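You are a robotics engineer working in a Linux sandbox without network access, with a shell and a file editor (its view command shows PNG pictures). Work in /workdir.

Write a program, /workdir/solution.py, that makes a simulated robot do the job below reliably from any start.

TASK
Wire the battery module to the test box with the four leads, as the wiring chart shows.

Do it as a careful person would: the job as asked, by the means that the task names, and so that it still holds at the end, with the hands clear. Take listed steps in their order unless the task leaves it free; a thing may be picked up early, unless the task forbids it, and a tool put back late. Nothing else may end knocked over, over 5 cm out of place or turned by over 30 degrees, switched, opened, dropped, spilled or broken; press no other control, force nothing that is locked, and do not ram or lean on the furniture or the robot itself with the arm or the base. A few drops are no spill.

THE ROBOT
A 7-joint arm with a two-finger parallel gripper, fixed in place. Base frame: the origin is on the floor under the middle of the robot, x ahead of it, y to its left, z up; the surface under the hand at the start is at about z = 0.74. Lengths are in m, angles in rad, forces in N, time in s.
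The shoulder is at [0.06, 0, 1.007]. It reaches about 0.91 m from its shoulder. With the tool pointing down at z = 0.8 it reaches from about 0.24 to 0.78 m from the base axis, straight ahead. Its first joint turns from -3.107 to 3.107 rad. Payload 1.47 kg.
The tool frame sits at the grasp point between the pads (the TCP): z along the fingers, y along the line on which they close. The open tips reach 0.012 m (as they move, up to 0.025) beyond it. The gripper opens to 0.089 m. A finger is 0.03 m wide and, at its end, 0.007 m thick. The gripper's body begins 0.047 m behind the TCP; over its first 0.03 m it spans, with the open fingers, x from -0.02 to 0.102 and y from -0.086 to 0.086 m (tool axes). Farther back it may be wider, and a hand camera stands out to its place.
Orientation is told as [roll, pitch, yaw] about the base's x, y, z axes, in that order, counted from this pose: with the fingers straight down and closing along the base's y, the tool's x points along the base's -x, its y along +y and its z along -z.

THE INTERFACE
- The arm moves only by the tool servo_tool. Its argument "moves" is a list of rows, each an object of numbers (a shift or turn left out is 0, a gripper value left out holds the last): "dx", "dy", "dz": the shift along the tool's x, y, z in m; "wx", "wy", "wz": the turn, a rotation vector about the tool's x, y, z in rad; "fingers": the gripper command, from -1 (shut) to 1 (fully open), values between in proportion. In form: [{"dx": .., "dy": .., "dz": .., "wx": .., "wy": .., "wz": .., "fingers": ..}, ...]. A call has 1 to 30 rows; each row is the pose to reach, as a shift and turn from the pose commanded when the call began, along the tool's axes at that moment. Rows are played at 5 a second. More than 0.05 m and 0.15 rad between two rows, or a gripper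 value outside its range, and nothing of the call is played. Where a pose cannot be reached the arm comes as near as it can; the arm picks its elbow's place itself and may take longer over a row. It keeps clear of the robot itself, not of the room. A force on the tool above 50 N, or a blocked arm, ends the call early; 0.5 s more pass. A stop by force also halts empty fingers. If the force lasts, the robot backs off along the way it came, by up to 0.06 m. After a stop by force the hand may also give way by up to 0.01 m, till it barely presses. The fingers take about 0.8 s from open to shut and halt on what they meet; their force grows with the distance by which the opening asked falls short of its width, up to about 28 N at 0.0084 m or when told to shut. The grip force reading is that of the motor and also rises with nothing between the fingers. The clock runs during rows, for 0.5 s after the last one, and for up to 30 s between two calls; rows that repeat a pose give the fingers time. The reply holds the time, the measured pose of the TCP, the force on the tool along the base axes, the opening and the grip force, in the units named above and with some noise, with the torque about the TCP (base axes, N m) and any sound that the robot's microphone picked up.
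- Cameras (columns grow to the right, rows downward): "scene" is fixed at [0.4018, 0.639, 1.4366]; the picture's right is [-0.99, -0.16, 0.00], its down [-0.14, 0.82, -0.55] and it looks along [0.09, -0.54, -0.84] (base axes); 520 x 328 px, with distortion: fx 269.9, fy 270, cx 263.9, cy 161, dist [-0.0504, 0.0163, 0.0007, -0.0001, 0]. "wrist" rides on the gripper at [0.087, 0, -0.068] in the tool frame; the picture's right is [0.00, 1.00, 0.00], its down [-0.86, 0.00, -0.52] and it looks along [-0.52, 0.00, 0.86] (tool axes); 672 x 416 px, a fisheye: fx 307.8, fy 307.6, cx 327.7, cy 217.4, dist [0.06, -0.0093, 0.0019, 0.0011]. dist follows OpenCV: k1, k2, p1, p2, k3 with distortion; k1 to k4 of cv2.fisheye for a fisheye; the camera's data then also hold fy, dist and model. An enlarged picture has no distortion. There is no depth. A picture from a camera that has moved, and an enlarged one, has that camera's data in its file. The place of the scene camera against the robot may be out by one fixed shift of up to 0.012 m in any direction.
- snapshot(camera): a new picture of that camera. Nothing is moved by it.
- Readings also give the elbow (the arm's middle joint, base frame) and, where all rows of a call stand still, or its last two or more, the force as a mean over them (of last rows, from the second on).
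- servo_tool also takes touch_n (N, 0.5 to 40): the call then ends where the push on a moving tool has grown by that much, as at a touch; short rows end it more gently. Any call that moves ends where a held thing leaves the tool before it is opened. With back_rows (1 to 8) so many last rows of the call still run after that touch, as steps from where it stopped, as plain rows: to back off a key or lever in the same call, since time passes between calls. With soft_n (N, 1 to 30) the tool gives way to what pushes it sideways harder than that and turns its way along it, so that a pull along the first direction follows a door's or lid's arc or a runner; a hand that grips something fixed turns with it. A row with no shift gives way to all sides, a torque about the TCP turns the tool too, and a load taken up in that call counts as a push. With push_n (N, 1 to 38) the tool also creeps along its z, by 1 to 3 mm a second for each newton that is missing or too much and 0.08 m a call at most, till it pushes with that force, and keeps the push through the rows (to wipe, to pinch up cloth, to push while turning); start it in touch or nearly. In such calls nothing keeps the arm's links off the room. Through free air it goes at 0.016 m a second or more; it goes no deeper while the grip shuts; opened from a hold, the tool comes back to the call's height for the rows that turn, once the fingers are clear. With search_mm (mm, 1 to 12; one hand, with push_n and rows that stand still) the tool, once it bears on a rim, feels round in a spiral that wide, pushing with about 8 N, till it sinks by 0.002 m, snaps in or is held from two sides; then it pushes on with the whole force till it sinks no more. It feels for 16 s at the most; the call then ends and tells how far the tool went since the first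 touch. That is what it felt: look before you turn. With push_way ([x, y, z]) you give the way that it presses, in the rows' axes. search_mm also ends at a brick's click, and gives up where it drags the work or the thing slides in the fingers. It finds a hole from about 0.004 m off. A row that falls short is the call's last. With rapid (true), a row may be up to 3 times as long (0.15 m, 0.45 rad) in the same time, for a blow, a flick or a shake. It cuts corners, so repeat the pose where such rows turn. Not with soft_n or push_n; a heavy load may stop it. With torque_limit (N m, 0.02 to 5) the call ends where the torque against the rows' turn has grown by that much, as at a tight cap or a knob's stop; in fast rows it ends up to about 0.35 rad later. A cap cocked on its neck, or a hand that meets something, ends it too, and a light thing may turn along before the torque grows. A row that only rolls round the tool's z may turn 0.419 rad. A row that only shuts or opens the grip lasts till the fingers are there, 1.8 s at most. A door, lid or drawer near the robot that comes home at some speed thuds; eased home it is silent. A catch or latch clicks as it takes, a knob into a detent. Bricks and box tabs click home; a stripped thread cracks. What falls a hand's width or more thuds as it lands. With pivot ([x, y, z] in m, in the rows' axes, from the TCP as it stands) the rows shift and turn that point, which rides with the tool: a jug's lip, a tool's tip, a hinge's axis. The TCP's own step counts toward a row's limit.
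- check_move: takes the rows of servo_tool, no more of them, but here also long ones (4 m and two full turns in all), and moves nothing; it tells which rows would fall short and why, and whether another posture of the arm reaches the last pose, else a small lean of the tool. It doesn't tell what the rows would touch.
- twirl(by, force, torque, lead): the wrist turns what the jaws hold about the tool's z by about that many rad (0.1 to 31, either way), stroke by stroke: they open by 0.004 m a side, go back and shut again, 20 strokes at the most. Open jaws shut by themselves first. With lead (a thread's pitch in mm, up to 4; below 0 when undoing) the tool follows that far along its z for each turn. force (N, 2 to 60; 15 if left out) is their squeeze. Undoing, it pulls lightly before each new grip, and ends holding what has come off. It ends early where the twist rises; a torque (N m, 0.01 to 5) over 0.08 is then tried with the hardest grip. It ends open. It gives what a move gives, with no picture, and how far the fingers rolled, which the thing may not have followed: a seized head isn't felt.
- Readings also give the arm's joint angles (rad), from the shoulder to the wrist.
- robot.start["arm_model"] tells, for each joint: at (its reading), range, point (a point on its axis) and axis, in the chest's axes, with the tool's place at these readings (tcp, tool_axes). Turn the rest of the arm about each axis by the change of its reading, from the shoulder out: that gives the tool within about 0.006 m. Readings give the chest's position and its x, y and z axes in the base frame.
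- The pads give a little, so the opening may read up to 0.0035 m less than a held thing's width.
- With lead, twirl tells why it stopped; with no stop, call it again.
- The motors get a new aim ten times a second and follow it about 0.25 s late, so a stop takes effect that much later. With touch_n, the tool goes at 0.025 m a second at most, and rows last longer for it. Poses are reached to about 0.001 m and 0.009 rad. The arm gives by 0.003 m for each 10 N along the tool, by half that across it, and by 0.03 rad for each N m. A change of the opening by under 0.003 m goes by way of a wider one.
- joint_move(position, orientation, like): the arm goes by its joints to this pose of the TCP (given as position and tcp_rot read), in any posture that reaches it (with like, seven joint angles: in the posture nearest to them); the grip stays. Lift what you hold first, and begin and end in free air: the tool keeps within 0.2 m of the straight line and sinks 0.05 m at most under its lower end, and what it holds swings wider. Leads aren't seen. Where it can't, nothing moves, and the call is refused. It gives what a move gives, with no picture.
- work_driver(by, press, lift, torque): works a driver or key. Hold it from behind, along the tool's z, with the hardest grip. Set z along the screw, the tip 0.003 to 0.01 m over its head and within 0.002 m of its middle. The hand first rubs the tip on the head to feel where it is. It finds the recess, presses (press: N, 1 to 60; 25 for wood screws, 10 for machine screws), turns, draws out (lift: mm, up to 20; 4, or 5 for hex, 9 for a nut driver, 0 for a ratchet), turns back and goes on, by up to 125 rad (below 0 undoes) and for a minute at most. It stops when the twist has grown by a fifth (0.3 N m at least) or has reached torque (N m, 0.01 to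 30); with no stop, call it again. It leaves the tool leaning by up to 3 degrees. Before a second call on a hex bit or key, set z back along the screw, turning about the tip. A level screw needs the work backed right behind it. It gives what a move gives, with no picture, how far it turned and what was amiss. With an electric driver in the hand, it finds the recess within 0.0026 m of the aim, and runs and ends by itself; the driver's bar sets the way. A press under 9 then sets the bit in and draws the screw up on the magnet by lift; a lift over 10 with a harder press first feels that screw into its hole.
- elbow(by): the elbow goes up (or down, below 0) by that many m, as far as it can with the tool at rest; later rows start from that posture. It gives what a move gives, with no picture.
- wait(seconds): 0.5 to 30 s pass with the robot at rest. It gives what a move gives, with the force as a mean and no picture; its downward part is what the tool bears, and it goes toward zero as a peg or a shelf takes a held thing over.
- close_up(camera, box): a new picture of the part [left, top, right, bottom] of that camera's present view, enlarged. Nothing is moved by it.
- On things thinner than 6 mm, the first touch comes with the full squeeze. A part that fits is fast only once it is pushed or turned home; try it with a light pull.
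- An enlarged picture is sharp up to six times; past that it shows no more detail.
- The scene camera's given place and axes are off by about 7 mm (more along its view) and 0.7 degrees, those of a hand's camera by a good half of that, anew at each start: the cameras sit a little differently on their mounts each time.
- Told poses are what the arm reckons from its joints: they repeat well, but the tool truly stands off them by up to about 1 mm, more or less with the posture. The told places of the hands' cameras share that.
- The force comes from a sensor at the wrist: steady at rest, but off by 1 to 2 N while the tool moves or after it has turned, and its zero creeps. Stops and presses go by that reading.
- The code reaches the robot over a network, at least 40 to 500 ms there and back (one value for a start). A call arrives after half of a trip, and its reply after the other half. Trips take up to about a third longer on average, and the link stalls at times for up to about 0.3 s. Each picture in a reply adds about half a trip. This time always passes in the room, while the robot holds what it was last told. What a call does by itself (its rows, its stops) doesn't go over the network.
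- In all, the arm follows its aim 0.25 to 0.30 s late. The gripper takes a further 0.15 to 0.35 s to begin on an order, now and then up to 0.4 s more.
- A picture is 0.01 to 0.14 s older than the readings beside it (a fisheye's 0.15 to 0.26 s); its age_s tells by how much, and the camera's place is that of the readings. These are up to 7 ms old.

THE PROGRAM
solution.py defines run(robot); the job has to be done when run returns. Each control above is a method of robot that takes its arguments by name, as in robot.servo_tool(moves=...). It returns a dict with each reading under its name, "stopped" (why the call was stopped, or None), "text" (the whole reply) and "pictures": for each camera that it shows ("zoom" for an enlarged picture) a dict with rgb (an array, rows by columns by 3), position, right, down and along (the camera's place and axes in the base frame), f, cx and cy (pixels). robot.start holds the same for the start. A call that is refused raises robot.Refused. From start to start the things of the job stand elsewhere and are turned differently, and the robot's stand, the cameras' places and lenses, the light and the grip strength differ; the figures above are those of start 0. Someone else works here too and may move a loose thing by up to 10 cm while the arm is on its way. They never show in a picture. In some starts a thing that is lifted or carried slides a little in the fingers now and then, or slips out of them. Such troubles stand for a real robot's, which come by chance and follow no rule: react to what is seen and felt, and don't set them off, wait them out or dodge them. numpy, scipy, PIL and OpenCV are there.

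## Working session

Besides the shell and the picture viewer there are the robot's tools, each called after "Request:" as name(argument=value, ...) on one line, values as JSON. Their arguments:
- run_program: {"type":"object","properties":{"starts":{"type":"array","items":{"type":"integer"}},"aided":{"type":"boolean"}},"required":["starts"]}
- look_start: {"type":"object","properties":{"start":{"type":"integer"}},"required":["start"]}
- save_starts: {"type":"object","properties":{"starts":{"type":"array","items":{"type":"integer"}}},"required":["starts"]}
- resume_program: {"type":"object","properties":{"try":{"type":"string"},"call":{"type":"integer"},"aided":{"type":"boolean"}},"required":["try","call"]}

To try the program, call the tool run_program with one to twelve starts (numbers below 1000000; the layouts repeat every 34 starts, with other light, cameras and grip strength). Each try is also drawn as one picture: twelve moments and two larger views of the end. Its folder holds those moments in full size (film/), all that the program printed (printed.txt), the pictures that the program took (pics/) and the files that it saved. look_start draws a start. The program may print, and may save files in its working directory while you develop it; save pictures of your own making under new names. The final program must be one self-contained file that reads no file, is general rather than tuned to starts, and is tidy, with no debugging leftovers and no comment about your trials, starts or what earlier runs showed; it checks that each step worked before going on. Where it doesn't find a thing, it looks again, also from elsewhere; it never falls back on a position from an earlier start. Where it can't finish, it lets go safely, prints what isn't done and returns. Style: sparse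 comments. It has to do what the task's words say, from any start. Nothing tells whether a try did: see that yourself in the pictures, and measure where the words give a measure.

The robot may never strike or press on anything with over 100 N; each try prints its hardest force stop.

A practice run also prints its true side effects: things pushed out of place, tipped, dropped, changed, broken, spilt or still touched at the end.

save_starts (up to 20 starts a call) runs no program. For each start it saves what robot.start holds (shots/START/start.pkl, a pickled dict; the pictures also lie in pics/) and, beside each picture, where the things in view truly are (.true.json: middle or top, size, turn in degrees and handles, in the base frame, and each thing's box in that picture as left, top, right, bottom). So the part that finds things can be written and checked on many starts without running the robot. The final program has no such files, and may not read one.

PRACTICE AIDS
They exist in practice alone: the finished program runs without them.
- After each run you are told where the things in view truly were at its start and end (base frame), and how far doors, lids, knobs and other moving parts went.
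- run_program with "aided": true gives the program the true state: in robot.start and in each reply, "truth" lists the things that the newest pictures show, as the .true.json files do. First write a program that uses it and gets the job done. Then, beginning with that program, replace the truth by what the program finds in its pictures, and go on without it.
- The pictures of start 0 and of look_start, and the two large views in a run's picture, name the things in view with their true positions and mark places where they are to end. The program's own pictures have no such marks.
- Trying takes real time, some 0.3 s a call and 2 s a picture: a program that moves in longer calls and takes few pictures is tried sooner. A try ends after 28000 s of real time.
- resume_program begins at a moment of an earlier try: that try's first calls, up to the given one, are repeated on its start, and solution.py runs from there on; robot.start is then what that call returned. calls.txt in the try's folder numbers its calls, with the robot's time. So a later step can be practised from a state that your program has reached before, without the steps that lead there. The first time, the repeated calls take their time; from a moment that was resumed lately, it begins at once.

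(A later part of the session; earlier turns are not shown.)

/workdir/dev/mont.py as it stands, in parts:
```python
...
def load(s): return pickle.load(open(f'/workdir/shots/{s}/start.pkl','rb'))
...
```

View /workdir/runs/028_start360/film.png

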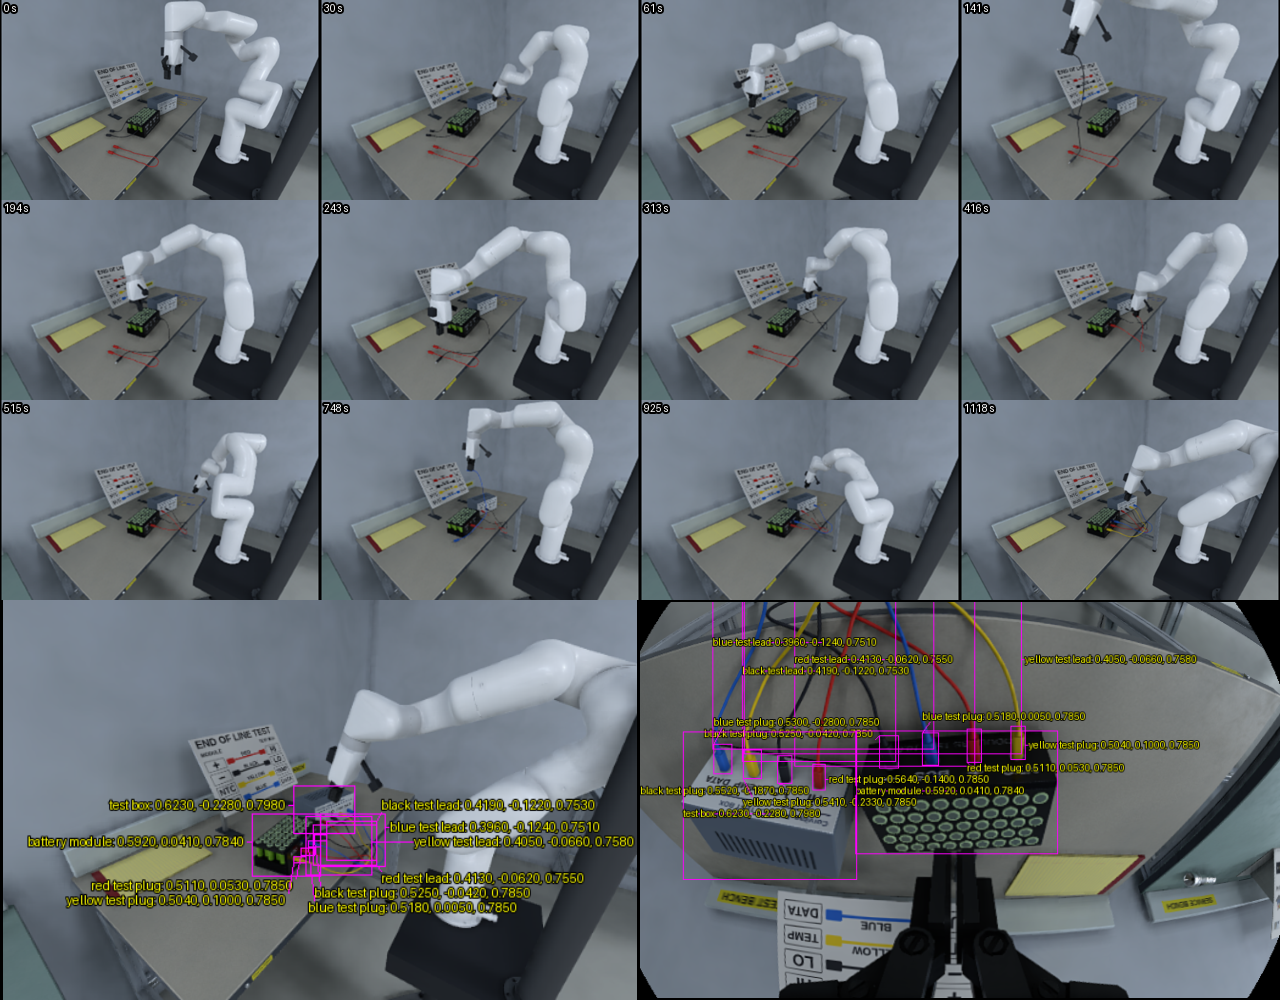

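```bash
cd /workdir && cp solution.py dev/solution_final_028.py && ls runs/028_start360 && awk '{ $1="";$2="";$3=""; print }' runs/028_start3[56]*/calls.txt | sort | uniq -c | sort -rn | head -20; cat runs/028_start360/printed.txt; cat dev/mk_resume.py; sed -n 1,400p src/h_job.py
```

```text
calls.txt
film
film.png
pics
printed.txt
solution.py
   2400    servo_tool
    417    joint_move
    352    close_up
    173    snapshot
All four leads are plugged in as the chart shows.
import sys,pickle,numpy as np
d=sys.argv[1];R=pickle.load(open(f'/workdir/runs/{d}/records.pkl','rb'));r=R[int(sys.argv[2])];pre=sys.argv[3] if len(sys.argv)>3 else ''
open('/workdir/dev/x_resume.py','w').write(f'''

_Job = Job


def Job(robot):
    job = _Job(robot)
    job.mount = np.array({r['mount'].tolist()})
    c = {r['chart'].tolist()}
    job.planner.chart = Chart(c[0], c[1], 0, c[2] - BENCH_Z - 0.1325)
    for k, (m, y) in { {k:(m.tolist(),float(y)) for k,(m,y) in r['units'].items()} }.items():
        job.units[k] = Unit(k, np.array(m), y)
    job.wiring = { {k:int(v) for k,v in r['wiring'].items()} }
    job.put_away()
    for kind, unit in job.units.items():
        yaw = unit.yaw + (0.1 if kind == "box" else -0.1)
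        job.look_from(unit.middle + 0.22 * (np.sin(0.62) * UP - np.cos(0.62) * heading(yaw)), yaw, 0.45)
        unit.face = label_band(job.view(unit.at([-0.105, 0.105] * 2, [-0.02, -0.02, 0.04, 0.04])), unit, np.zeros((1, 3)))[0]
    for key in {sorted(r['plugged'])}:
        job.mark(*key, True)
        job.holds[key] = lying_grasp(Plug(key[0], [0.5, 0, 0.7465], np.eye(3)), 0.0, 0.18, 0.0, 0.008, 0.024, 0.0).held
    {pre}
    return job
''')


KINDS = ("module", "box")
ROUNDS = 36
CARRY_HEIGHTS = (0.085, 0.115, 0.15)
DRAG_HEIGHTS = (0.035, 0.06, *CARRY_HEIGHTS)
TIPS = FINGERTIP * UP

# Where the camera looks down from: ahead of and left of the chart, height, then the tool's yaw and lean.
LOOKOUTS = [(-0.25, 0.41, 0.36, -1.57, -0.35), (-0.14, 0.0, 0.41, 3.14, -0.45), (-0.25, -0.41, 0.36, 1.57, -0.35),
            (-0.4, 0.0, 0.33, 0.15, -0.3), (-0.17, 0.24, 0.33, 2.6, -0.45), (-0.17, -0.24, 0.33, -2.6, -0.45),
            (-0.38, 0.25, 0.3, -0.3, -0.3), (-0.38, -0.25, 0.3, 0.3, -0.3)]


class Job:
    def __init__(self, robot):
        self.robot, self.arm = robot, Arm(robot)
        self.planner = Planner(self.arm)
        self.units, self.mount = self.planner.units, np.zeros(6)
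        self.lens = View(robot.start["pictures"]["wrist"])
        self.lens_pose = self.arm.position, self.arm.axes
        self.wiring, self.plugged, self.loose, self.ghosts = {}, set(), [], []
        self.overhead, self.views = None, collections.deque(maxlen=len(LOOKOUTS))
        self.failures, self.baulked, self.repeats = (collections.Counter() for _ in range(3))
        self.doubted, self.misses, self.proud = set(), [], []
        self.holds, self.landings, self.caught, self.set_aside = {}, [], None, None

    def may_repeat(self, *step):
        self.repeats[step] += 1
        return self.repeats[step] <= 2

    def view(self, points=None):
        """The hand camera's picture, enlarged around the points if there are any."""
        if points is None:
            picture = self.robot.snapshot(camera="wrist")["pictures"]["wrist"]
        else:
            local = (np.reshape(points, (-1, 3)) - self.arm.position) @ self.arm.axes
            flat = self.lens.project(self.lens_pose[0] + local @ self.lens_pose[1].T)
            size = np.minimum(np.maximum(np.ptp(flat, axis=0), 100), self.lens.size)
            low = np.clip((flat.min(0) + flat.max(0) - size) / 2, 0, self.lens.size - size)
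            picture = self.robot.close_up(camera="wrist", box=[int(v) for v in (*low, *(low + size))])["pictures"]["zoom"]
        record(self)  # DBG
        return View(picture, self.mount)

    def hand_blocks(self):
        return [block.carried(self.arm.position, self.arm.axes).grown(0.002) for block in finger_blocks(self.arm.opening)]

    def travel(self, joints):
        """Bring the empty hand to a posture, by way of higher and nearer ones if need be."""
        def raised(posture):
            position, axes, _ = self.arm.forward(posture)
            place = np.r_[position[:2] * min(1.0, 0.5 / np.linalg.norm(position[:2])), 1.05]
            found = self.arm.posture(place, tool_axes(np.arctan2(-axes[1, 0], -axes[0, 0])), posture[6])
            return found[0] if found else np.array([posture[0], -0.1, 0.0, 1.9, 0.0, 1.15, posture[6]])

        first, last = raised(self.arm.joints), raised(joints)
        for stops in ([], [last], [first], [first, last]):
            way = [self.arm.joints, *stops, joints]
            if len(stops) == 2 or all(self.planner.is_open(a, b) for a, b in zip(way, way[1:])):
                if all(self.arm.jump(stop) for stop in way[1:]):
                    return
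                first = raised(self.arm.joints)
        raise Trouble("no way to the next pose")

    def look_from(self, camera, yaw, lean):
        """Put the camera at this place, or as near it as the arm reaches with room to spare."""
        axes = tool_axes(yaw, lean)
        for nearer in np.arange(0.0, 0.25, 0.02):
            position = camera - axes @ CAMERA - nearer * heading(np.arctan2(camera[1], camera[0]))
            options = [found for roll in (2.0, -2.0) if (found := self.arm.posture(position, axes, roll))]
            if options and hand_clearance(position, axes, RELEASE, self.planner.blocks()) > 0.03:
                self.travel(min(options, key=lambda found: 20 * found[1] + abs(found[0][6] - self.arm.joints[6]))[0])
                self.arm.play([(self.arm.position, self.arm.axes)], 0.002, rest=2)
                return
        raise Trouble("the view can't be reached")

    def locate_chart(self):
        side = np.sign(self.arm.joints[6])
        for left, height in ((0.0, 1.17), (0.12, 1.12), (-0.12, 1.12)):
            self.look_from(np.array([0.33, left - 0.03, height]), 0.2 * side, 0.75)
            view = self.view()
            view.cover(self.hand_blocks())
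            chart = find_chart(view)
            if chart:
                view = self.view(chart.at([-0.23, 0.23, 0.23, -0.23], [-0.05, -0.05, 0.2, 0.2]))
                chart = refine_chart(view, chart)
            if chart:
                self.planner.chart = chart
                yield view

    def locate_units(self):
        chart, side = self.planner.chart, np.sign(self.arm.joints[6])
        for left, ahead, height in ((0.0, -0.56, 0.29), (0.12, -0.5, 0.22), (-0.12, -0.5, 0.22), (0.0, -0.5, 0.33)):
            camera = chart.on_bench(ahead, left, height)
            camera[0] = max(camera[0], 0.25)
            self.look_from(camera, np.arctan2(camera[1], camera[0]) + 0.2 * side, 0.45)
            for kind, unit in find_units(self.view(), chart).items():
                self.units.setdefault(kind, unit)
            if len(self.units) == 2:
                return
        raise Trouble("the module and the test box were not both found")

    def measure_units(self):
        """Look at each socket row from several sides. This places the units and the camera on its mount."""
        sightings, faces = [], {}
        for kind in KINDS if self.arm.joints[6] < 0 else KINDS[::-1]:
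            unit, side = self.units[kind], 1 if kind == "box" else -1
            for k, (yaw, lean, slope) in enumerate(((0.1, 0.45, 0.62), (0.0, 0.0, 1.0), (0.75, 0.15, 0.9), (0.4, 0.3, 0.75))):
                if k == 3 and sum(s[1] == kind for s in sightings) >= 10:
                    break
                yaw = unit.yaw + side * yaw
                self.look_from(unit.middle + 0.22 * (np.sin(slope) * UP - np.cos(slope) * heading(yaw)), yaw, lean)
                view = self.view(unit.at([-0.105, 0.105] * 2, [-0.02, -0.02, 0.04, 0.04]))
                faces.setdefault(kind, view)
                pixels = [find_socket(view, unit, index, 0.004 if k else 0.012) for index in range(4)]
                fresh = [(view, kind, index, pixel) for index, pixel in enumerate(pixels) if pixel is not None]
                if len(fresh) > 2:
                    adjust([unit], fresh, self.mount, False)
                sightings += fresh
            if sum(s[1] == kind for s in sightings) < 6:
                self.units.pop(kind)
                raise Trouble(f"the sockets of the {kind} are unclear")
        self.mount, error = adjust(list(self.units.values()), sightings, self.mount, True)
        note("mount", self.mount, error, len(sightings), *[(k, u.block().centre.round(4), round(np.degrees(u.yaw) - 90, 1)) for k, u in self.units.items()])  # DBG
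        if error > 0.0012:
            self.mount = np.zeros(6)
            self.units.clear()
            raise Trouble("the views of the sockets disagree")
        for kind, unit in self.units.items():
            faces[kind].remount(self.mount)
            unit.face = label_band(faces[kind], unit, np.zeros((1, 3)))[0]
        return {kind: panel_words(faces[kind], unit) for kind, unit in self.units.items()}

    def study(self):
        """Find the chart and the units, and read which lead goes where."""
        labels = None
        for view in self.locate_chart():
            if labels is None:
                self.locate_units()
                labels = self.measure_units()
                if any(word is None for words in labels.values() for word in words):
                    raise Trouble("the labels are unclear")
            view.remount(self.mount)
            self.planner.chart = refine_chart(view, self.planner.chart) or self.planner.chart
            self.wiring = read_chart(view, self.planner.chart, labels) or {}
            note("wiring", self.wiring)  # DBG
            if self.wiring:
                return
        raise Trouble("the chart could not be read")

    def seat(self, colour, kind):
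        unit = self.units[kind]
        return Plug(colour, unit.at(SOCKET_OFFSETS[self.wiring[colour, kind]], 0.0, -BODY[0]), turn(unit.yaw * UP))

    def relocate(self, kind):
        """Find a unit anew by its lettering, in case it was moved."""
        unit, side = self.units[kind], 1 if kind == "box" else -1
        for distance, slope, aside in ((0.33, 0.85, 0.1), (0.24, 0.7, 0.1), (0.33, 0.8, 0.5), (0.24, 0.7, 0.1)):
            yaw = unit.yaw + side * aside
            self.look_from(unit.middle + distance * (np.sin(slope) * UP - np.cos(slope) * heading(yaw)), yaw, 0.35)
            view = self.view()
            view.cover(self.hand_blocks())
            pose, fit = match_panel(view, unit, [(0.009, 0.003, 0.04, 0.04), (0.003, 0.0005, 0.03, 0.005)])
            if fit < 0.85:
                pose, fit = match_panel(view, unit, [(0.12, 0.004, 0.48, 0.06), (0.004, 0.001, 0.06, 0.01)])
            note("panel", kind, pose, fit)  # DBG
            if fit > 0.7 and np.abs(pose * [1, 1, 0.1]).max() < 0.003:
                return
            if fit > 0.7:
                unit.middle, unit.yaw = unit.at(pose[1], 0.0, pose[0]), unit.yaw + pose[2]

    def inspect(self, kind):
        """Look which of the sockets that were tried hold their plugs, and tell where these plugs are."""
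        self.relocate(kind)
        unit, plugs = self.units[kind], []
        view = self.view(unit.at([-0.1, 0.1] * 2, [0.0, 0.0, 0.02, 0.02], [-0.06, -0.06, 0.0, 0.0]))
        for colour in (colour for colour in COLOURS if (colour, kind) in self.holds):
            seat = self.seat(colour, kind)
            fit = best_fit(view, seat, [[-out, 0, 0, 0, 0, 0] for out in (0.0, 0.005, 0.01)], PLUGGED)
            empty = find_hole(view, unit, self.wiring[colour, kind]) is not None
            note("check", colour, kind, (fit.centre - seat.centre) @ seat.axes, fit.quality, empty)  # DBG
            if (fit.quality < 0.5) if empty else (fit.quality > 0.65):
                self.mark(colour, kind, not empty)
            if (colour, kind) in self.plugged:
                plugs.append(Plug(colour, fit.centre, seat.axes, fit.quality) if fit.quality > 0.6 else seat)
        return plugs

    def anchor(self, colour):
        return next((self.seat(colour, kind).centre for kind in KINDS if (colour, kind) in self.plugged), None)

    def mark(self, colour, kind, home):
        (self.plugged.add if home else self.plugged.discard)((colour, kind))
        self.planner.seats = [(kind, self.wiring[colour, kind]) for colour, kind in self.plugged]

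    def scan(self, points=None):
        """Find the loose plugs in a new picture and remember them."""
        view = self.view(points)
        view.cover(self.hand_blocks())
        self.views.append(copy.deepcopy(view))
        view.cover([block.grown(0.002) for block in self.planner.blocks()])
        self.overhead = Overhead(view, self.planner.chart)
        self.forget([plug for plug in self.loose if self.overhead.lacks(plug) or not self.open_ends(plug.colour)])
        found = [plug for plug in self.overhead.plugs() if self.open_ends(plug.colour)]
        for plug in found:
            same = [old for old in self.known(plug.colour) if np.linalg.norm(old.centre - plug.centre) < 0.012]
            ghost = any(np.linalg.norm(plug.centre - ghost) < 0.01 for ghost in self.ghosts)
            if plug.trust > (4.4 if ghost else 3.8) and all(plug.blur < 1.5 * old.blur for old in same):
                self.forget(same)
                self.loose.append(plug)
        note("scan", *[f"{p.colour}{p.centre[:2].round(3)} {np.degrees(p.yaw):.0f} t{p.trust:.1f} q{p.quality:.2f};" for p in found])  # DBG
        return found

    def survey(self, lookouts, until=lambda: False):
        """Scan from these (camera, yaw, lean) in turn."""
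        self.views.clear()
        for lookout in lookouts:
            with contextlib.suppress(Trouble):
                self.look_from(*lookout)
                self.scan()
            if until():
                return

    def lookouts(self, count):
        """Views over the whole bench, the nearest first."""
        places = [(self.planner.chart.on_bench(*lookout[:3]), *lookout[3:]) for lookout in LOOKOUTS[:count]]
        return sorted(places, key=lambda place: np.linalg.norm(place[0] - self.arm.position))

    def known(self, colour):
        return [plug for plug in self.loose if plug.colour == colour]

    def forget(self, plugs):
        self.loose = [plug for plug in self.loose if plug not in plugs]

    def open_ends(self, colour):
        return [kind for kind in KINDS if (colour, kind) not in self.plugged]

    def plan(self, plug, kind, others, overhead=None):
        worst = 1.4 + 0.2 * min(self.failures[plug.colour], 4) + 0.8 * bool(overhead)
        return self.planner.grasp(plug, self.units[kind], self.wiring[plug.colour, kind], others, worst, overhead)

    def handy(self, plug, kind):
        """Whether a plug lies so that it will be easy to take, even if it gets nudged."""
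        others = [other for other in self.loose if other.colour != plug.colour]
        return self.planner.room(plug.centre) > 0.07 and self.planner.grasp(plug, self.units[kind], self.wiring[plug.colour, kind], others, 0.9)

    def pick(self, grasp, kind):
        """Take a plug after a close look at it, and tell how it sits in the hand."""
        arm, plug = self.arm, grasp.plug
        self.travel(grasp.joints)
        for _ in range(3):
            arm.reach(grasp.short_of(HOVER), grasp.axes, opening=grasp.opening, rest=0)
            camera = grasp.short_of(LOOK) + grasp.axes @ CAMERA
            if clearance(np.linspace(camera, plug.place([-0.03, 0, 0]), 40), self.planner.blocks()) > 0.008:
                self.descend(grasp.short_of(LOOK))
            self.forget([plug])
            seen = self.scan(plug.place(lattice([-0.055, 0.045], [-0.06, 0.06], [0.0])))
            if all(new.block().gap(plug.centre) > 0.003 for new in seen):
                # A glossy plug can lose its colour from close by, but not its outline.
                seen += [fit for fit in [self.overhead.fit(plug)] if fit.quality > 0.72]
            match = [new for new in seen if new.colour == plug.colour and np.linalg.norm(new.centre - plug.centre) < 0.06]
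            if not match:
                self.ghosts.append(plug.centre)
                self.misses.append(plug.centre)
                raise Trouble(f"the {plug.colour} plug is not where it was seen")
            plug = min(match, key=lambda new: np.linalg.norm(new.centre - plug.centre))
            free = fit_plug(self.overhead.view, plug, 3 * LYING, 0.0015)
            if free.centre[2] > plug.centre[2] + 0.003 and free.quality > max(plug.quality - 0.02, 0.85):
                plug.centre = free.centre
            better = self.plan(plug, kind, seen, self.overhead)
            note("grasp", plug.centre, np.degrees(plug.yaw), "free", free.centre[2], free.axes[2], free.quality, better and (better.held.args, float(round(better.cost, 2)), better.direct))  # DBG
            if not better:
                parting = self.planner.parting(plug, seen)
                self.misses += (1 if parting else 2) * [plug.centre]
                if parting:
                    arm.reach(grasp.short_of(HOVER))
                    self.part(*parting)
                raise Trouble(f"there was no room to take the {plug.colour} plug")
            steady = (np.linalg.norm(angle_between(grasp.axes, better.axes)) < 0.45 and abs(better.joints[6] - grasp.joints[6]) < 1
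                      and np.linalg.norm(better.position - grasp.position) < 0.025)
            if not steady:
                arm.reach(grasp.short_of(HOVER))
                self.travel(better.joints)
            grasp = better
            if steady:
                break
        self.forget([plug])
        held = self.take(grasp)
        arm.reach(grasp.short_of(LOOK + 0.01), step=0.02, rest=0)
        return held

    def part(self, grasp, joints, shift):
        """Draw a plug away from one that it lies against."""
        note("PART", grasp.plug.colour, grasp.plug.centre, grasp.held.args, shift)  # DBG
        self.travel(joints)
        self.close_in(grasp, 0.0)
        self.arm.grip(0.0)
        self.arm.follow(self.arm.position + shift, step=0.006, touch_n=8, rest=0)
        self.let_go()
        self.scan()

    def unplug(self, plug, kind):
        """Take hold of a plug in its socket the way it was put there, and draw it out."""
        arm, unit, held = self.arm, self.units[kind], self.holds[plug.colour, kind]
        grasp = Grasp(plug, held, *tool_pose(held, plug.centre, unit.yaw), RELEASE)
        postures = self.planner.postures(grasp)
        if not postures:
            raise Trouble(f"the {plug.colour} plug can't be reached in its socket")
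        note("UNPLUG", plug.colour, kind)  # DBG
        self.doubted.add(kind)
        self.travel(min(postures, key=lambda posture: posture[2])[0])
        held = self.take(grasp)
        self.mark(plug.colour, kind, False)
        arm.follow(arm.position - 0.04 * unit.inward, step=0.002)
        if not self.holds_plug() or arm.force @ unit.inward > 8:
            self.let_go()
            raise Trouble(f"the {plug.colour} plug would not come out")
        return held

    def take(self, grasp):
        arm, plug = self.arm, grasp.plug
        self.close_in(grasp, 0.007 * abs(grasp.axes[2, 1]))
        held = Plug(plug.colour, (plug.centre - arm.position) @ arm.axes * [1, 0, 1], grasp.held.axes)
        if pad_cover(held) > 0.2:
            arm.grip(0.0)
        if not self.holds_plug():
            self.misses.append(plug.centre)
            self.let_go()
            raise Trouble(f"the {plug.colour} plug was missed")
        return held

    def close_in(self, grasp, deeper):
        arm = self.arm
        start = LOOK if arm.position[2] < grasp.short_of(LOOK + 0.03)[2] else HOVER
        arm.reach(grasp.short_of(start), grasp.axes, opening=grasp.opening, rest=0)
        self.descend(grasp.short_of(0.02))
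        miss = np.clip(grasp.short_of(0.02) - arm.position, -0.002, 0.002)
        arm.follow(grasp.short_of(-deeper) + miss, step=0.003, touch_n=4)

    def holds_plug(self):
        return 0.0105 < self.arm.opening < 0.0156

    def descend(self, position, axes=None):
        if not self.arm.follow(position, axes, step=0.005, touch_n=7, rest=1):
            self.doubted.update(KINDS)
            raise Trouble("the hand met something")

    def carry(self, grip, goals, axes, wrist, heights=CARRY_HEIGHTS, via=(), anchor=None):
        """Bring what is held to above the goals in turn. At a tug that does not pass, go back a little."""
        arm, opening, done, tugs = self.arm, self.arm.opening, 0, []
        poses = [(arm.position, arm.axes), *self.planner.sweep(grip, goals, axes, wrist, heights, via, anchor)]
        while True:
            through = arm.play(poses[done:], touch_n=8)
            if arm.opening < 0.4 * opening:
                raise Trouble("a lead slipped out of the fingers")
            if through:
                return
            done += np.argmin([np.linalg.norm(np.r_[place - arm.position, 0.3 * angle_between(arm.axes, turned)])
                               for place, turned in poses[done:]])
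            if np.linalg.norm(arm.force) > 5 or len(tugs) > 2 or any(np.linalg.norm(arm.position - tug) < 0.03 for tug in tugs):
                break
            tugs.append(arm.position)
        self.doubted.update(KINDS)
        places, turns = zip(*poses[max(done - 4, 0):max(done, 1)])
        arm.follow(places[::-1], turns[0], step=0.02, touch_n=8)
        raise Snag("a lead is caught on something")

    def swung(self, goal):
        """Upright axes for the tool at a goal, which need no turn of the wrist."""
        arm = self.arm
        orbit = np.arctan2(goal[1], goal[0]) - np.arctan2(arm.position[1], arm.position[0])
        return tool_axes(np.arctan2(arm.axes[1, 1], arm.axes[0, 1]) - np.pi / 2 + orbit)

    def lane(self, held, length):
        others = [plug for plug in self.loose if plug.colour != held.colour]
        spot, way = self.planner.lane(self.arm.position, length, others, self.landings)
        self.landings.append(spot)
        note("LANE", held.colour, spot, way)  # DBG
        return spot, way

    def lay_out(self, held):
        """Corner points that lift a lead by the held plug and land its other plug in the open, tail towards the hand."""
        spot, way = self.lane(held, 0.14)
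        self.forget(self.known(held.colour))
        corners = self.planner.hoist(held, spot)
        return [*corners, corners[-1] - 0.13 * UP, corners[-1] - 0.19 * UP + 0.2 * way]

    def measure_held(self, held, view):
        """Where the plug really sits between the pads, leaving out its roll about the pin, and whether that shows plainly."""
        arm = self.arm
        guess = held.carried(arm.position, arm.axes)
        rolls = (0.0,) if arm.opening < 0.0138 else (0.4, -0.4, 0.0)
        turns = [[0, 0, 0, roll, pitch, 0] for pitch in (0.0, -0.25, 0.25) for roll in rolls]
        fits = []
        for slid, sunk in ((0.0, 0.0), (0.0, -0.004), (0.005, 0.0), (-0.005, 0.0), (0.0, 0.004)):
            fit = best_fit(view, guess.shifted([slid, 0, sunk, 0, 0, 0]), turns, IN_HAND, 0.945)
            fits.append((fit.quality - 30 * np.hypot(slid, sunk), fit))
            if fits[0][0] > 0.75:
                break
        best = max(fits, key=lambda fit: fit[0])[1]
        change = np.r_[(best.centre - guess.centre) @ guess.axes, angle_between(guess.axes, best.axes)]  # DBG
```

```bash
cd /workdir && sed -n 400,800p src/h_job.py; ls runs/025_start306 runs/027_start306; python3 - <<'EOF'
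import pickle
R=pickle.load(open('/workdir/runs/025_start306/records.pkl','rb'))
print(len(R), R[-1].keys())
EOF
```

```text
        change = np.r_[(best.centre - guess.centre) @ guess.axes, angle_between(guess.axes, best.axes)]  # DBG
        note("held", held.colour, held.centre, arm.opening, "change", change, best.quality, [round(float(f[1].quality), 2) for f in fits])  # DBG
        record_held(held)  # DBG
        if best.quality < 0.4:
            return held, False
        pin = best.axes[:, 0] @ guess.axes
        return held.shifted([*((best.centre - guess.centre) @ guess.axes), *np.cross([1.0, 0.0, 0.0], pin)]), best.quality > 0.5

    def insert(self, held, kind):
        """Bring the held plug before its socket, line it up by sight and push it home."""
        arm, colour, unit, index = self.arm, held.colour, self.units[kind], self.wiring[held.colour, kind]
        socket, way, hole = unit.sockets()[index], self.planner.seating(held, unit, index), None
        if not way:
            return self.lay_down(held, kind)
        rest = [other for other in self.open_ends(colour) if other != kind]
        awkward = rest and not any(self.handy(plug, *rest) and not self.given_up(plug) for plug in self.known(colour))
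        self.doubted.add(kind)
        self.carry(held.centre, [socket - 0.065 * unit.inward], seat_pose(way.plug, unit, index)[1], way.wrist,
                   via=self.lay_out(held) if awkward else (), anchor=self.anchor(colour))
        for attempt in range(4):
            position, axes = seat_pose(way.plug, unit, index, 0.03)
            self.descend(position + attempt * (hole is None) * (0.005 * UP - 0.008 * unit.inward), axes)
            around = held.carried(arm.position, arm.axes).place(lattice([-0.035, 0.035], [-0.015, 0.015], [0.0]))
            view = self.view(np.vstack([around.reshape(-1, 3), socket - 0.016 * UP, socket + 0.016 * UP]))
            if not self.holds_plug():
                raise Trouble(f"the {colour} plug slipped out")
            held, plain = self.measure_held(held, view)
            way = self.planner.seating(held, unit, index)
            if not way or not plain and self.may_repeat("grip", colour):
                arm.reach(arm.position - 0.02 * unit.inward + 0.04 * UP)
                return self.lay_down(held, kind)
            hole = find_hole(view, unit, index) if hole is None else hole
            if hole is None:
                if attempt > 1:
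                    break
                continue
            home, axes = seat_pose(way.plug, unit, index)
            mouth = hole - axes @ held.place([PIN_TIP, 0.0, 0.0])
            note("hole", (hole - socket) @ turn(unit.yaw * UP), "tip", angle_between(held.axes, way.plug.axes))  # DBG
            arm.reach(mouth - 0.007 * unit.inward, axes, step=0.008, rest=1)
            arm.reach(mouth - 0.005 * unit.inward, axes, rest=1)
            self.holds[colour, kind] = way.plug
            if self.push_home(mouth + 0.003 * unit.inward, home + hole - socket, unit):
                self.mark(colour, kind, True)
                if not attempt:
                    self.doubted.discard(kind)
                return self.let_go()
            slid = (arm.position - home) @ unit.inward
            arm.relax()
            arm.reach(mouth - 0.014 * unit.inward, step=0.003, rest=1)
            if slid > 0.006:
                arm.reach(arm.position - 0.02 * unit.inward + 0.04 * UP)
                return self.lay_down(held.shifted([-slid, 0, 0, 0, 0, 0]), kind)
        self.baulked[colour, kind] += 1
        raise Trouble(f"the socket for the {colour} plug is hidden or blocked")

    def push_home(self, entry, target, unit):
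        """Push the held plug in till it snaps; the tool's places with the pin just entered and right home are given."""
        arm = self.arm
        arm.follow([entry, target, target + 0.003 * unit.inward], step=0.002, touch_n=10, rest=0)
        note("in", (target - arm.position) @ turn(unit.yaw * UP), arm.snapped())  # DBG
        for force in (18, 22, 26, 29):
            short = (target - arm.position) @ unit.inward
            if arm.snapped() or short < -0.004:
                break
            if short > 0.008:
                if force > 18:
                    break
                place, feel = arm.position, {"search_mm": 5}
            else:
                sag = (target - arm.position + 0.0002 * arm.force)[2] if force > 18 else 0.0015
                place, feel = arm.position + np.clip(sag, -0.003, 0.003) * UP, {}
            arm.play([(place, arm.axes)], rest=5, push_n=force, push_way=(unit.inward @ arm.axes).tolist(), **feel)
            note("pushed", force, feel, (target - arm.position) @ turn(unit.yaw * UP), arm.snapped())  # DBG
        return arm.snapped()

    def let_go(self):
        arm = self.arm
        arm.relax()
        arm.grip(max(RELEASE, arm.opening + 0.004))
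        arm.follow(arm.position - 0.02 * arm.axes[:, 2], step=0.01, rest=0)
        arm.follow(arm.position - max(BENCH_Z + 0.165 - arm.position[2], 0.0) * arm.axes[:, 2], rest=0)

    def set_down(self, grip, height):
        """Lower this point of the hand to a height over the bench, or till it bears, and let go."""
        arm = self.arm
        drop = (arm.position + arm.axes @ grip)[2] - BENCH_Z - height
        arm.follow(arm.position - drop * UP, step=0.005, touch_n=4, rest=0)
        self.let_go()
        self.scan()

    def lay_down(self, held, kind):
        """Put the held plug on a free part of the bench."""
        others = [plug for plug in self.loose if plug.colour != held.colour]
        found = self.planner.free_spot(held, self.units[kind], self.wiring[held.colour, kind], others, self.anchor(held.colour))
        note("lay", found)  # DBG
        if not found:
            return self.put_away()
        spot, yaw, wrist = found
        self.carry(held.centre, [spot], tool_pose(held, spot, yaw)[1], wrist)
        self.set_down(held.centre, BODY[2] + 0.0005)

    def put_away(self):
        """Lay down whatever is held, clear of the units, and draw the hand back."""
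        arm = self.arm
        if arm.opening < 0.001 or arm.reply["grasp_force"] < 8:
            if arm.position[2] < BENCH_Z + 0.15:
                self.let_go()
            return
        arm.relax()
        spots = self.planner.spots()
        spot = spots[np.argmin(self.planner.unfitness(spots, self.loose) + 4 * np.linalg.norm(spots - arm.position * [1, 1, 0] - BENCH_Z * UP, axis=1))]
        with contextlib.suppress(Trouble):
            self.carry(TIPS, [spot], self.swung(spot), arm.joints[6], DRAG_HEIGHTS[1:])
        self.set_down(TIPS, 0.003)

    def look_round(self, colour):
        """Look from several sides at the place of a lead's loose plug, or else of its cable."""
        if self.known(colour):
            place = max(self.known(colour), key=lambda plug: plug.trust).centre
        else:
            points = np.array([piece.centre for piece, _ in self.trace(colour)])
            place = points[np.argmin(np.linalg.norm(points - np.median(points, axis=0), axis=1))]
        bearing, side = np.arctan2(place[1], place[0]), np.sign(self.arm.joints[6])
        middle = place * [1, 1, 0] - 0.07 * heading(bearing) * (np.linalg.norm(place[:2]) > 0.6) + (BENCH_Z + 0.33) * UP
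        self.survey([(middle - 0.08 * heading(yaw), yaw, -0.35) for yaw in bearing + side * np.array([0.3, 1.6, 3.0, 4.6])])

    def cable_points(self, colour):
        return trace_cable(list(self.views), colour, self.planner.chart, self.planner.blocks())

    def trace(self, colour):
        pieces = cable_pieces(self.cable_points(colour), colour)
        note("trace", colour, len(self.views), len(pieces))  # DBG
        if not pieces:
            raise Trouble(f"the {colour} lead is not in sight")
        return pieces

    def fetch(self, colour):
        """Bring a lead into the open by its cable; if a unit is in the way, the lead is lifted over it."""
        arm, planner = self.arm, self.planner
        foreign = np.vstack([self.cable_points(other) for other in COLOURS if other != colour])
        grasp = planner.pinch(self.trace(colour), self.loose, foreign, self.misses)
        if not grasp:
            raise Trouble(f"the {colour} lead can't be reached")
        self.misses.append(grasp.plug.centre)
        note("FETCH", colour, "pinch", grasp.plug.centre, grasp.plug.yaw, grasp.held.args, grasp.cost)  # DBG
        self.travel(grasp.joints)
        self.close_in(grasp, 0.002)
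        arm.grip(0.0)
        if not 0.0015 < arm.opening < 0.0156:
            self.let_go()
            raise Trouble(f"the {colour} cable was missed")
        spot, way = self.lane(grasp.held, 0.2)
        plugs = self.known(colour)
        free = plugs and all(planner.room(np.linspace(plug.centre, spot, 40)).min() > 0.015 for plug in [grasp.plug, *plugs])
        self.forget(plugs)
        arm.follow(grasp.short_of(0.03 if free else LOOK), step=0.005, touch_n=8, rest=0)
        goals = [spot, spot + 0.2 * way]
        self.carry(TIPS, goals, self.swung(goals[-1]), arm.joints[6], DRAG_HEIGHTS, () if free else planner.hoist(grasp.held, spot))
        self.set_down(TIPS, 0.003)

    def given_up(self, plug):
        return sum(np.linalg.norm(plug.centre - miss) < 0.012 for miss in self.misses) > 1

    def choose(self, colour):
        """The best grasp on a plug of this lead, and the unit that it is to go to."""
        options = []
        for plug in self.known(colour):
            if not self.given_up(plug):
                kind = min(self.open_ends(colour), key=lambda kind: np.linalg.norm(self.units[kind].middle - plug.centre))
                grasp = self.plan(plug, kind, self.loose)
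                hemmed = not grasp and self.planner.parting(plug, self.loose) is not None
                grasp = self.plan(plug, kind, []) if hemmed else grasp
                if grasp:
                    options.append((grasp.cost + hemmed + 2 * max(4.2 - plug.trust, 0), grasp, kind))
        return min(options, key=lambda option: option[0])[1:] if options else None

    def next_colour(self):
        """One lead at a time. Short links go first, so that the long ones come to lie over them; hemmed-in leads wait."""
        def rank(colour):
            spread = np.linalg.norm(self.seat(colour, "module").centre - self.seat(colour, "box").centre)
            hemmed = any(self.planner.room(plug.centre) < 0.07 for plug in self.known(colour))
            return self.failures[colour] // 5, len(self.open_ends(colour)), colour == self.set_aside, spread + 0.07 * hemmed

        return min((colour for colour in COLOURS if self.open_ends(colour)), key=rank)

    def search(self, colour):
        """Choose a grasp, looking about first if need be."""
        if not self.known(colour):
            self.survey(self.lookouts(len(LOOKOUTS)), until=lambda: self.known(colour))
            self.ghosts.clear()
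        choice = self.choose(colour)
        if not choice and (self.known(colour) or len(self.open_ends(colour)) == 2):
            self.look_round(colour)
            choice = self.choose(colour)
        return choice

    def redo(self, colour, kind):
        """Free a half-connected lead: unplug it, lift it clear by that end, and plug it in again."""
        for plug in self.inspect(kind):
            if plug.colour == colour:
                self.forget(self.known(colour))
                self.insert(self.unplug(plug, kind), kind)

    def clear_socket(self, colour, kind):
        """Set aside the lead that hangs across a socket. A cable that shows no colour is taken for the black one."""
        self.baulked[colour, kind] = 0
        plugs, offsets = self.inspect(kind), np.arange(-0.014, 0.014, 0.001)
        left, up = np.moveaxis(lattice(offsets, offsets), -1, 0)
        points = self.units[kind].at(SOCKET_OFFSETS[self.wiring[colour, kind]] + left, up, -0.004)
        view = self.view(points)
        rgb = np.nan_to_num(sample(view.rgb, view.project(points)))
        culprit = max(COLOURS, key=lambda other: 0.03 if other == "black" else np.mean(tint(rgb, other) > 0.5))
        note("CLEAR", colour, kind, culprit, [float(np.mean(tint(rgb, other) > 0.5).round(3)) for other in COLOURS[1:]])  # DBG
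        for plug in plugs:
            if plug.colour == culprit and self.may_repeat("clear", colour, kind):
                self.set_aside = culprit
                self.lay_down(self.unplug(plug, kind), kind)

    def connect(self):
        """Plug in one more end, or make a lead easier to take."""
        colour, count = self.next_colour(), len(self.plugged)
        for kind in self.open_ends(colour):
            if self.baulked[colour, kind] > 1:
                return self.clear_socket(colour, kind)
        self.failures[colour] += 1
        tied = [kind for kind in KINDS if (colour, kind) in self.plugged]
        stuck = tied and (self.caught == colour or self.failures[colour] % 5 == 4)
        choice, self.caught = None if stuck else self.search(colour), None
        try:
            if choice:
                grasp, kind = choice
                note("CHOICE", colour, kind, grasp.plug.centre, grasp.held.args, grasp.cost, grasp.direct)  # DBG
                self.insert(self.pick(grasp, kind), kind)
            elif tied:
                self.redo(colour, *tied)
            else:
                self.fetch(colour)
        except Snag:
            self.caught = colour
            raise
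        if len(self.plugged) > count:
            self.failures[colour] = 0

    def check(self):
        """Look at every plug in its socket; True if no more is to be done. One that stands proud comes out to go in afresh."""
        self.proud = []
        for kind in KINDS if self.arm.joints[6] < 0 else KINDS[::-1]:
            plugs = [plug for plug in self.inspect(kind) if plug.quality]
            depths = [(plug.centre - self.seat(plug.colour, kind).centre) @ self.units[kind].inward for plug in plugs]
            for plug, depth in zip(plugs, depths):
                if depth < max(np.median(depths) - 0.0021, -0.004):
                    self.proud.append((plug.colour, kind))
                    if self.may_repeat("seat", plug.colour, kind):
                        self.baulked[plug.colour, kind] = 2
                        self.lay_down(self.unplug(plug, kind), kind)
                        return False
        return len(self.plugged) == 8

    def step(self):
        """Do the next thing; True once all is done and checked."""
        if not self.wiring:
            self.study()
            self.survey(self.lookouts(3))
        if len(self.plugged) == 8:
            return self.check()
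        while self.doubted:
            self.inspect(self.doubted.pop())
        if len(self.plugged) < 8:
            self.connect()
        return False


def run(robot):
    begin()  # DBG
    job, done, last = Job(robot), False, None
    mishaps = (Trouble, robot.Refused, ValueError, IndexError, cv2.error)
    for _ in range(ROUNDS):
        if late(): break  # DBG
        try:
            if done := job.step():
                break
        except mishaps as mishap:
            note("TROUBLE", mishap if isinstance(mishap, Trouble) else __import__("traceback").format_exc()[-400:].replace("\n", "|"))  # DBG
            last = mishap
            with contextlib.suppress(*mishaps):
                job.put_away()
    if done and not job.proud:
        print("All four leads are plugged in as the chart shows.")
    else:
        missing = [f"{colour} lead at the {kind}" for colour in COLOURS for kind in KINDS
                   if (colour, kind) not in job.plugged or (colour, kind) in job.proud]
        print(f"Not done: {', '.join(missing) or 'the final check'}. Last trouble: {last}.")
runs/025_start306:
calls.txt
film
film.png
log.txt
pics
printed.txt
records.pkl
solution.py

runs/027_start306:
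calls.txt
film
film.png
log.txt
pics
printed.txt
records.pkl
solution.py
43 dict_keys(['mount', 'position', 'axes', 'opening', 'units', 'chart', 'plugged', 'wiring'])
```

```bash
cd /workdir && tail -8 runs/025_start306/calls.txt; cat dev/x_resume.py; cat dev/build.py
```

```text
275 842.6 s joint_move
276 844.4 s servo_tool
277 844.6 s snapshot
278 846.0 s close_up
279 853.1 s joint_move
280 854.5 s servo_tool
281 854.7 s snapshot
282 855.9 s close_up


_Job = Job


def Job(robot):
    job = _Job(robot)
    job.mount = np.array([0.0016614616089668413, -0.0008763779652587306, 0.005939984297213281, 0.001067419337434705, 0.0009771153565107649, -0.0013797373738687474])
    c = [0.7449738998760965, 0.0007924028385196005, 0.8734532625118882]
    job.planner.chart = Chart(c[0], c[1], 0, c[2] - BENCH_Z - 0.1325)
    for k, (m, y) in {'box': ([0.46314816398351855, -0.10925056003336567, 0.7851428159943572], -0.24218079809956333), 'module': ([0.4676809165647234, 0.1639565445919741, 0.7853745231496894], -0.221710759717837)}.items():
        job.units[k] = Unit(k, np.array(m), y)
    job.wiring = {('black', 'module'): 3, ('red', 'module'): 1, ('blue', 'module'): 2, ('yellow', 'module'): 0, ('black', 'box'): 1, ('red', 'box'): 0, ('blue', 'box'): 3, ('yellow', 'box'): 2}
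    job.put_away()
    for kind, unit in job.units.items():
        yaw = unit.yaw + (0.1 if kind == "box" else -0.1)
        job.look_from(unit.middle + 0.22 * (np.sin(0.62) * UP - np.cos(0.62) * heading(yaw)), yaw, 0.45)
        unit.face = label_band(job.view(unit.at([-0.105, 0.105] * 2, [-0.02, -0.02, 0.04, 0.04])), unit, np.zeros((1, 3)))[0]
    for key in [('black', 'box'), ('black', 'module'), ('blue', 'box'), ('blue', 'module'), ('red', 'box'), ('red', 'module'), ('yellow', 'box'), ('yellow', 'module')]:
        job.mark(*key, True)
        job.holds[key] = lying_grasp(Plug(key[0], [0.5, 0, 0.7465], np.eye(3)), 0.0, 0.18, 0.0, 0.008, 0.024, 0.0).held
    
    return job
import glob,sys,re
def source(debug=True):
    s=''.join(open(f).read() for f in sorted(glob.glob('/workdir/src/*.py')) if debug or 'dbg' not in f)
    if not debug: s=''.join(l for l in s.splitlines(True) if '# DBG' not in l)
    return s
if __name__=='__main__':
    s=source('final' not in sys.argv)
    for a in sys.argv[1:]:
        if a.endswith('.py'): s+=open(a).read()
    open('/workdir/solution.py','w').write(s)
```

```bash
cd /workdir && python3 dev/mk_resume.py 025_start306 -1 && python3 dev/build.py dev/x_resume.py && cat src/z_dbg.py | head -50
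```

```text
def note(*items):
    def show(v):
        if isinstance(v, (float, np.floating)):
            return f"{v:.4g}"
        if isinstance(v, np.ndarray):
            return "[" + " ".join(f"{x:.4f}".rstrip("0") for x in v.ravel()) + "]"
        return str(v)
    line = " ".join(show(v) for v in items)
    if LOG[0] is None:
        print(line)
    else:
        LOG[0].write(line + "\n"); LOG[0].flush()


LOG = [None]
RECORDS = []


def late():
    import time
    note('clock', int(time.time() - LOG[1]), int(time.process_time()))
    return time.time() - LOG[1] > 3300


def begin():
    LOG.append(__import__('time').time())
    LOG[0] = open("log.txt", "w")


def record(job):
    import pickle
    RECORDS.append(dict(mount=job.mount.copy(), position=job.arm.position, axes=job.arm.axes, opening=job.arm.opening,
                        units={k: (u.middle.copy(), u.yaw) for k, u in job.units.items()},
                        chart=job.planner.chart and job.planner.chart.origin.copy(), plugged=set(job.plugged), wiring=dict(job.wiring)))
    note("PIC", len(RECORDS) - 1)
    pickle.dump(RECORDS, open("records.pkl", "wb"))


def record_held(held):
    RECORDS[-1]["held"] = held.colour, held.centre, held.axes
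    import pickle
    pickle.dump(RECORDS, open("records.pkl", "wb"))
```

Request:
resume_program(try="025_start306", call=281)

```text
start 306: the program ran to its end; ended at 1073 s after 93 calls; force stops 0; side effects: none; picture: runs/029_start306/film.png
truly, at the start (base frame, m): red test lead middle [0.418, 0.479, 0.742]; red test plug middle [0.566, 0.436, 0.746], turned -114.0 degrees; red test plug middle [0.547, 0.396, 0.746], turned -114.0 degrees; black test lead middle [0.356, 0.24, 0.742]; black test plug middle [0.467, 0.345, 0.746], turned -55.0 degrees; black test plug middle [0.492, 0.309, 0.746], turned -55.0 degrees; yellow test lead middle [0.54, -0.266, 0.742]; yellow test plug middle [0.684, -0.224, 0.746], turned -120.0 degrees; yellow test plug middle [0.661, -0.262, 0.746], turned -120.0 degrees; blue test lead middle [0.541, -0.442, 0.742]; blue test plug middle [0.686, -0.392, 0.746], turned -79.0 degrees; blue test plug middle [0.694, -0.435, 0.746], turned -79.0 degrees; test box middle [0.527, -0.125, 0.798], turned -104.0 degrees
truly, at the end (base frame, m): red test lead middle [0.344, 0.089, 0.758]; red test plug middle [0.468, -0.036, 0.785], turned -104.0 degrees; red test plug middle [0.461, 0.19, 0.785], turned -102.0 degrees; black test lead middle [0.331, 0.007, 0.759]; black test plug middle [0.439, 0.097, 0.785], turned -102.0 degrees; black test plug middle [0.457, -0.083, 0.785], turned -104.0 degrees; yellow test lead middle [0.393, 0.062, 0.78]; yellow test plug middle [0.471, 0.237, 0.785], turned -101.0 degrees; yellow test plug middle [0.444, -0.128, 0.785], turned -106.0 degrees; blue test lead middle [0.429, -0.039, 0.801]; blue test plug middle [0.433, -0.176, 0.785], turned -105.0 degrees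; blue test plug middle [0.45, 0.143, 0.785], turned -102.0 degrees; battery module middle [0.531, 0.15, 0.784], turned -103.0 degrees; test box middle [0.527, -0.125, 0.798], turned -104.0 degrees
All four leads are plugged in as the chart shows.
```

```bash
cd /workdir && python3 dev/build.py final && cmp solution.py dev/solution_final_028.py && echo restored; ls runs | tail -2
```

```text
restored
028_start361
029_start306
```

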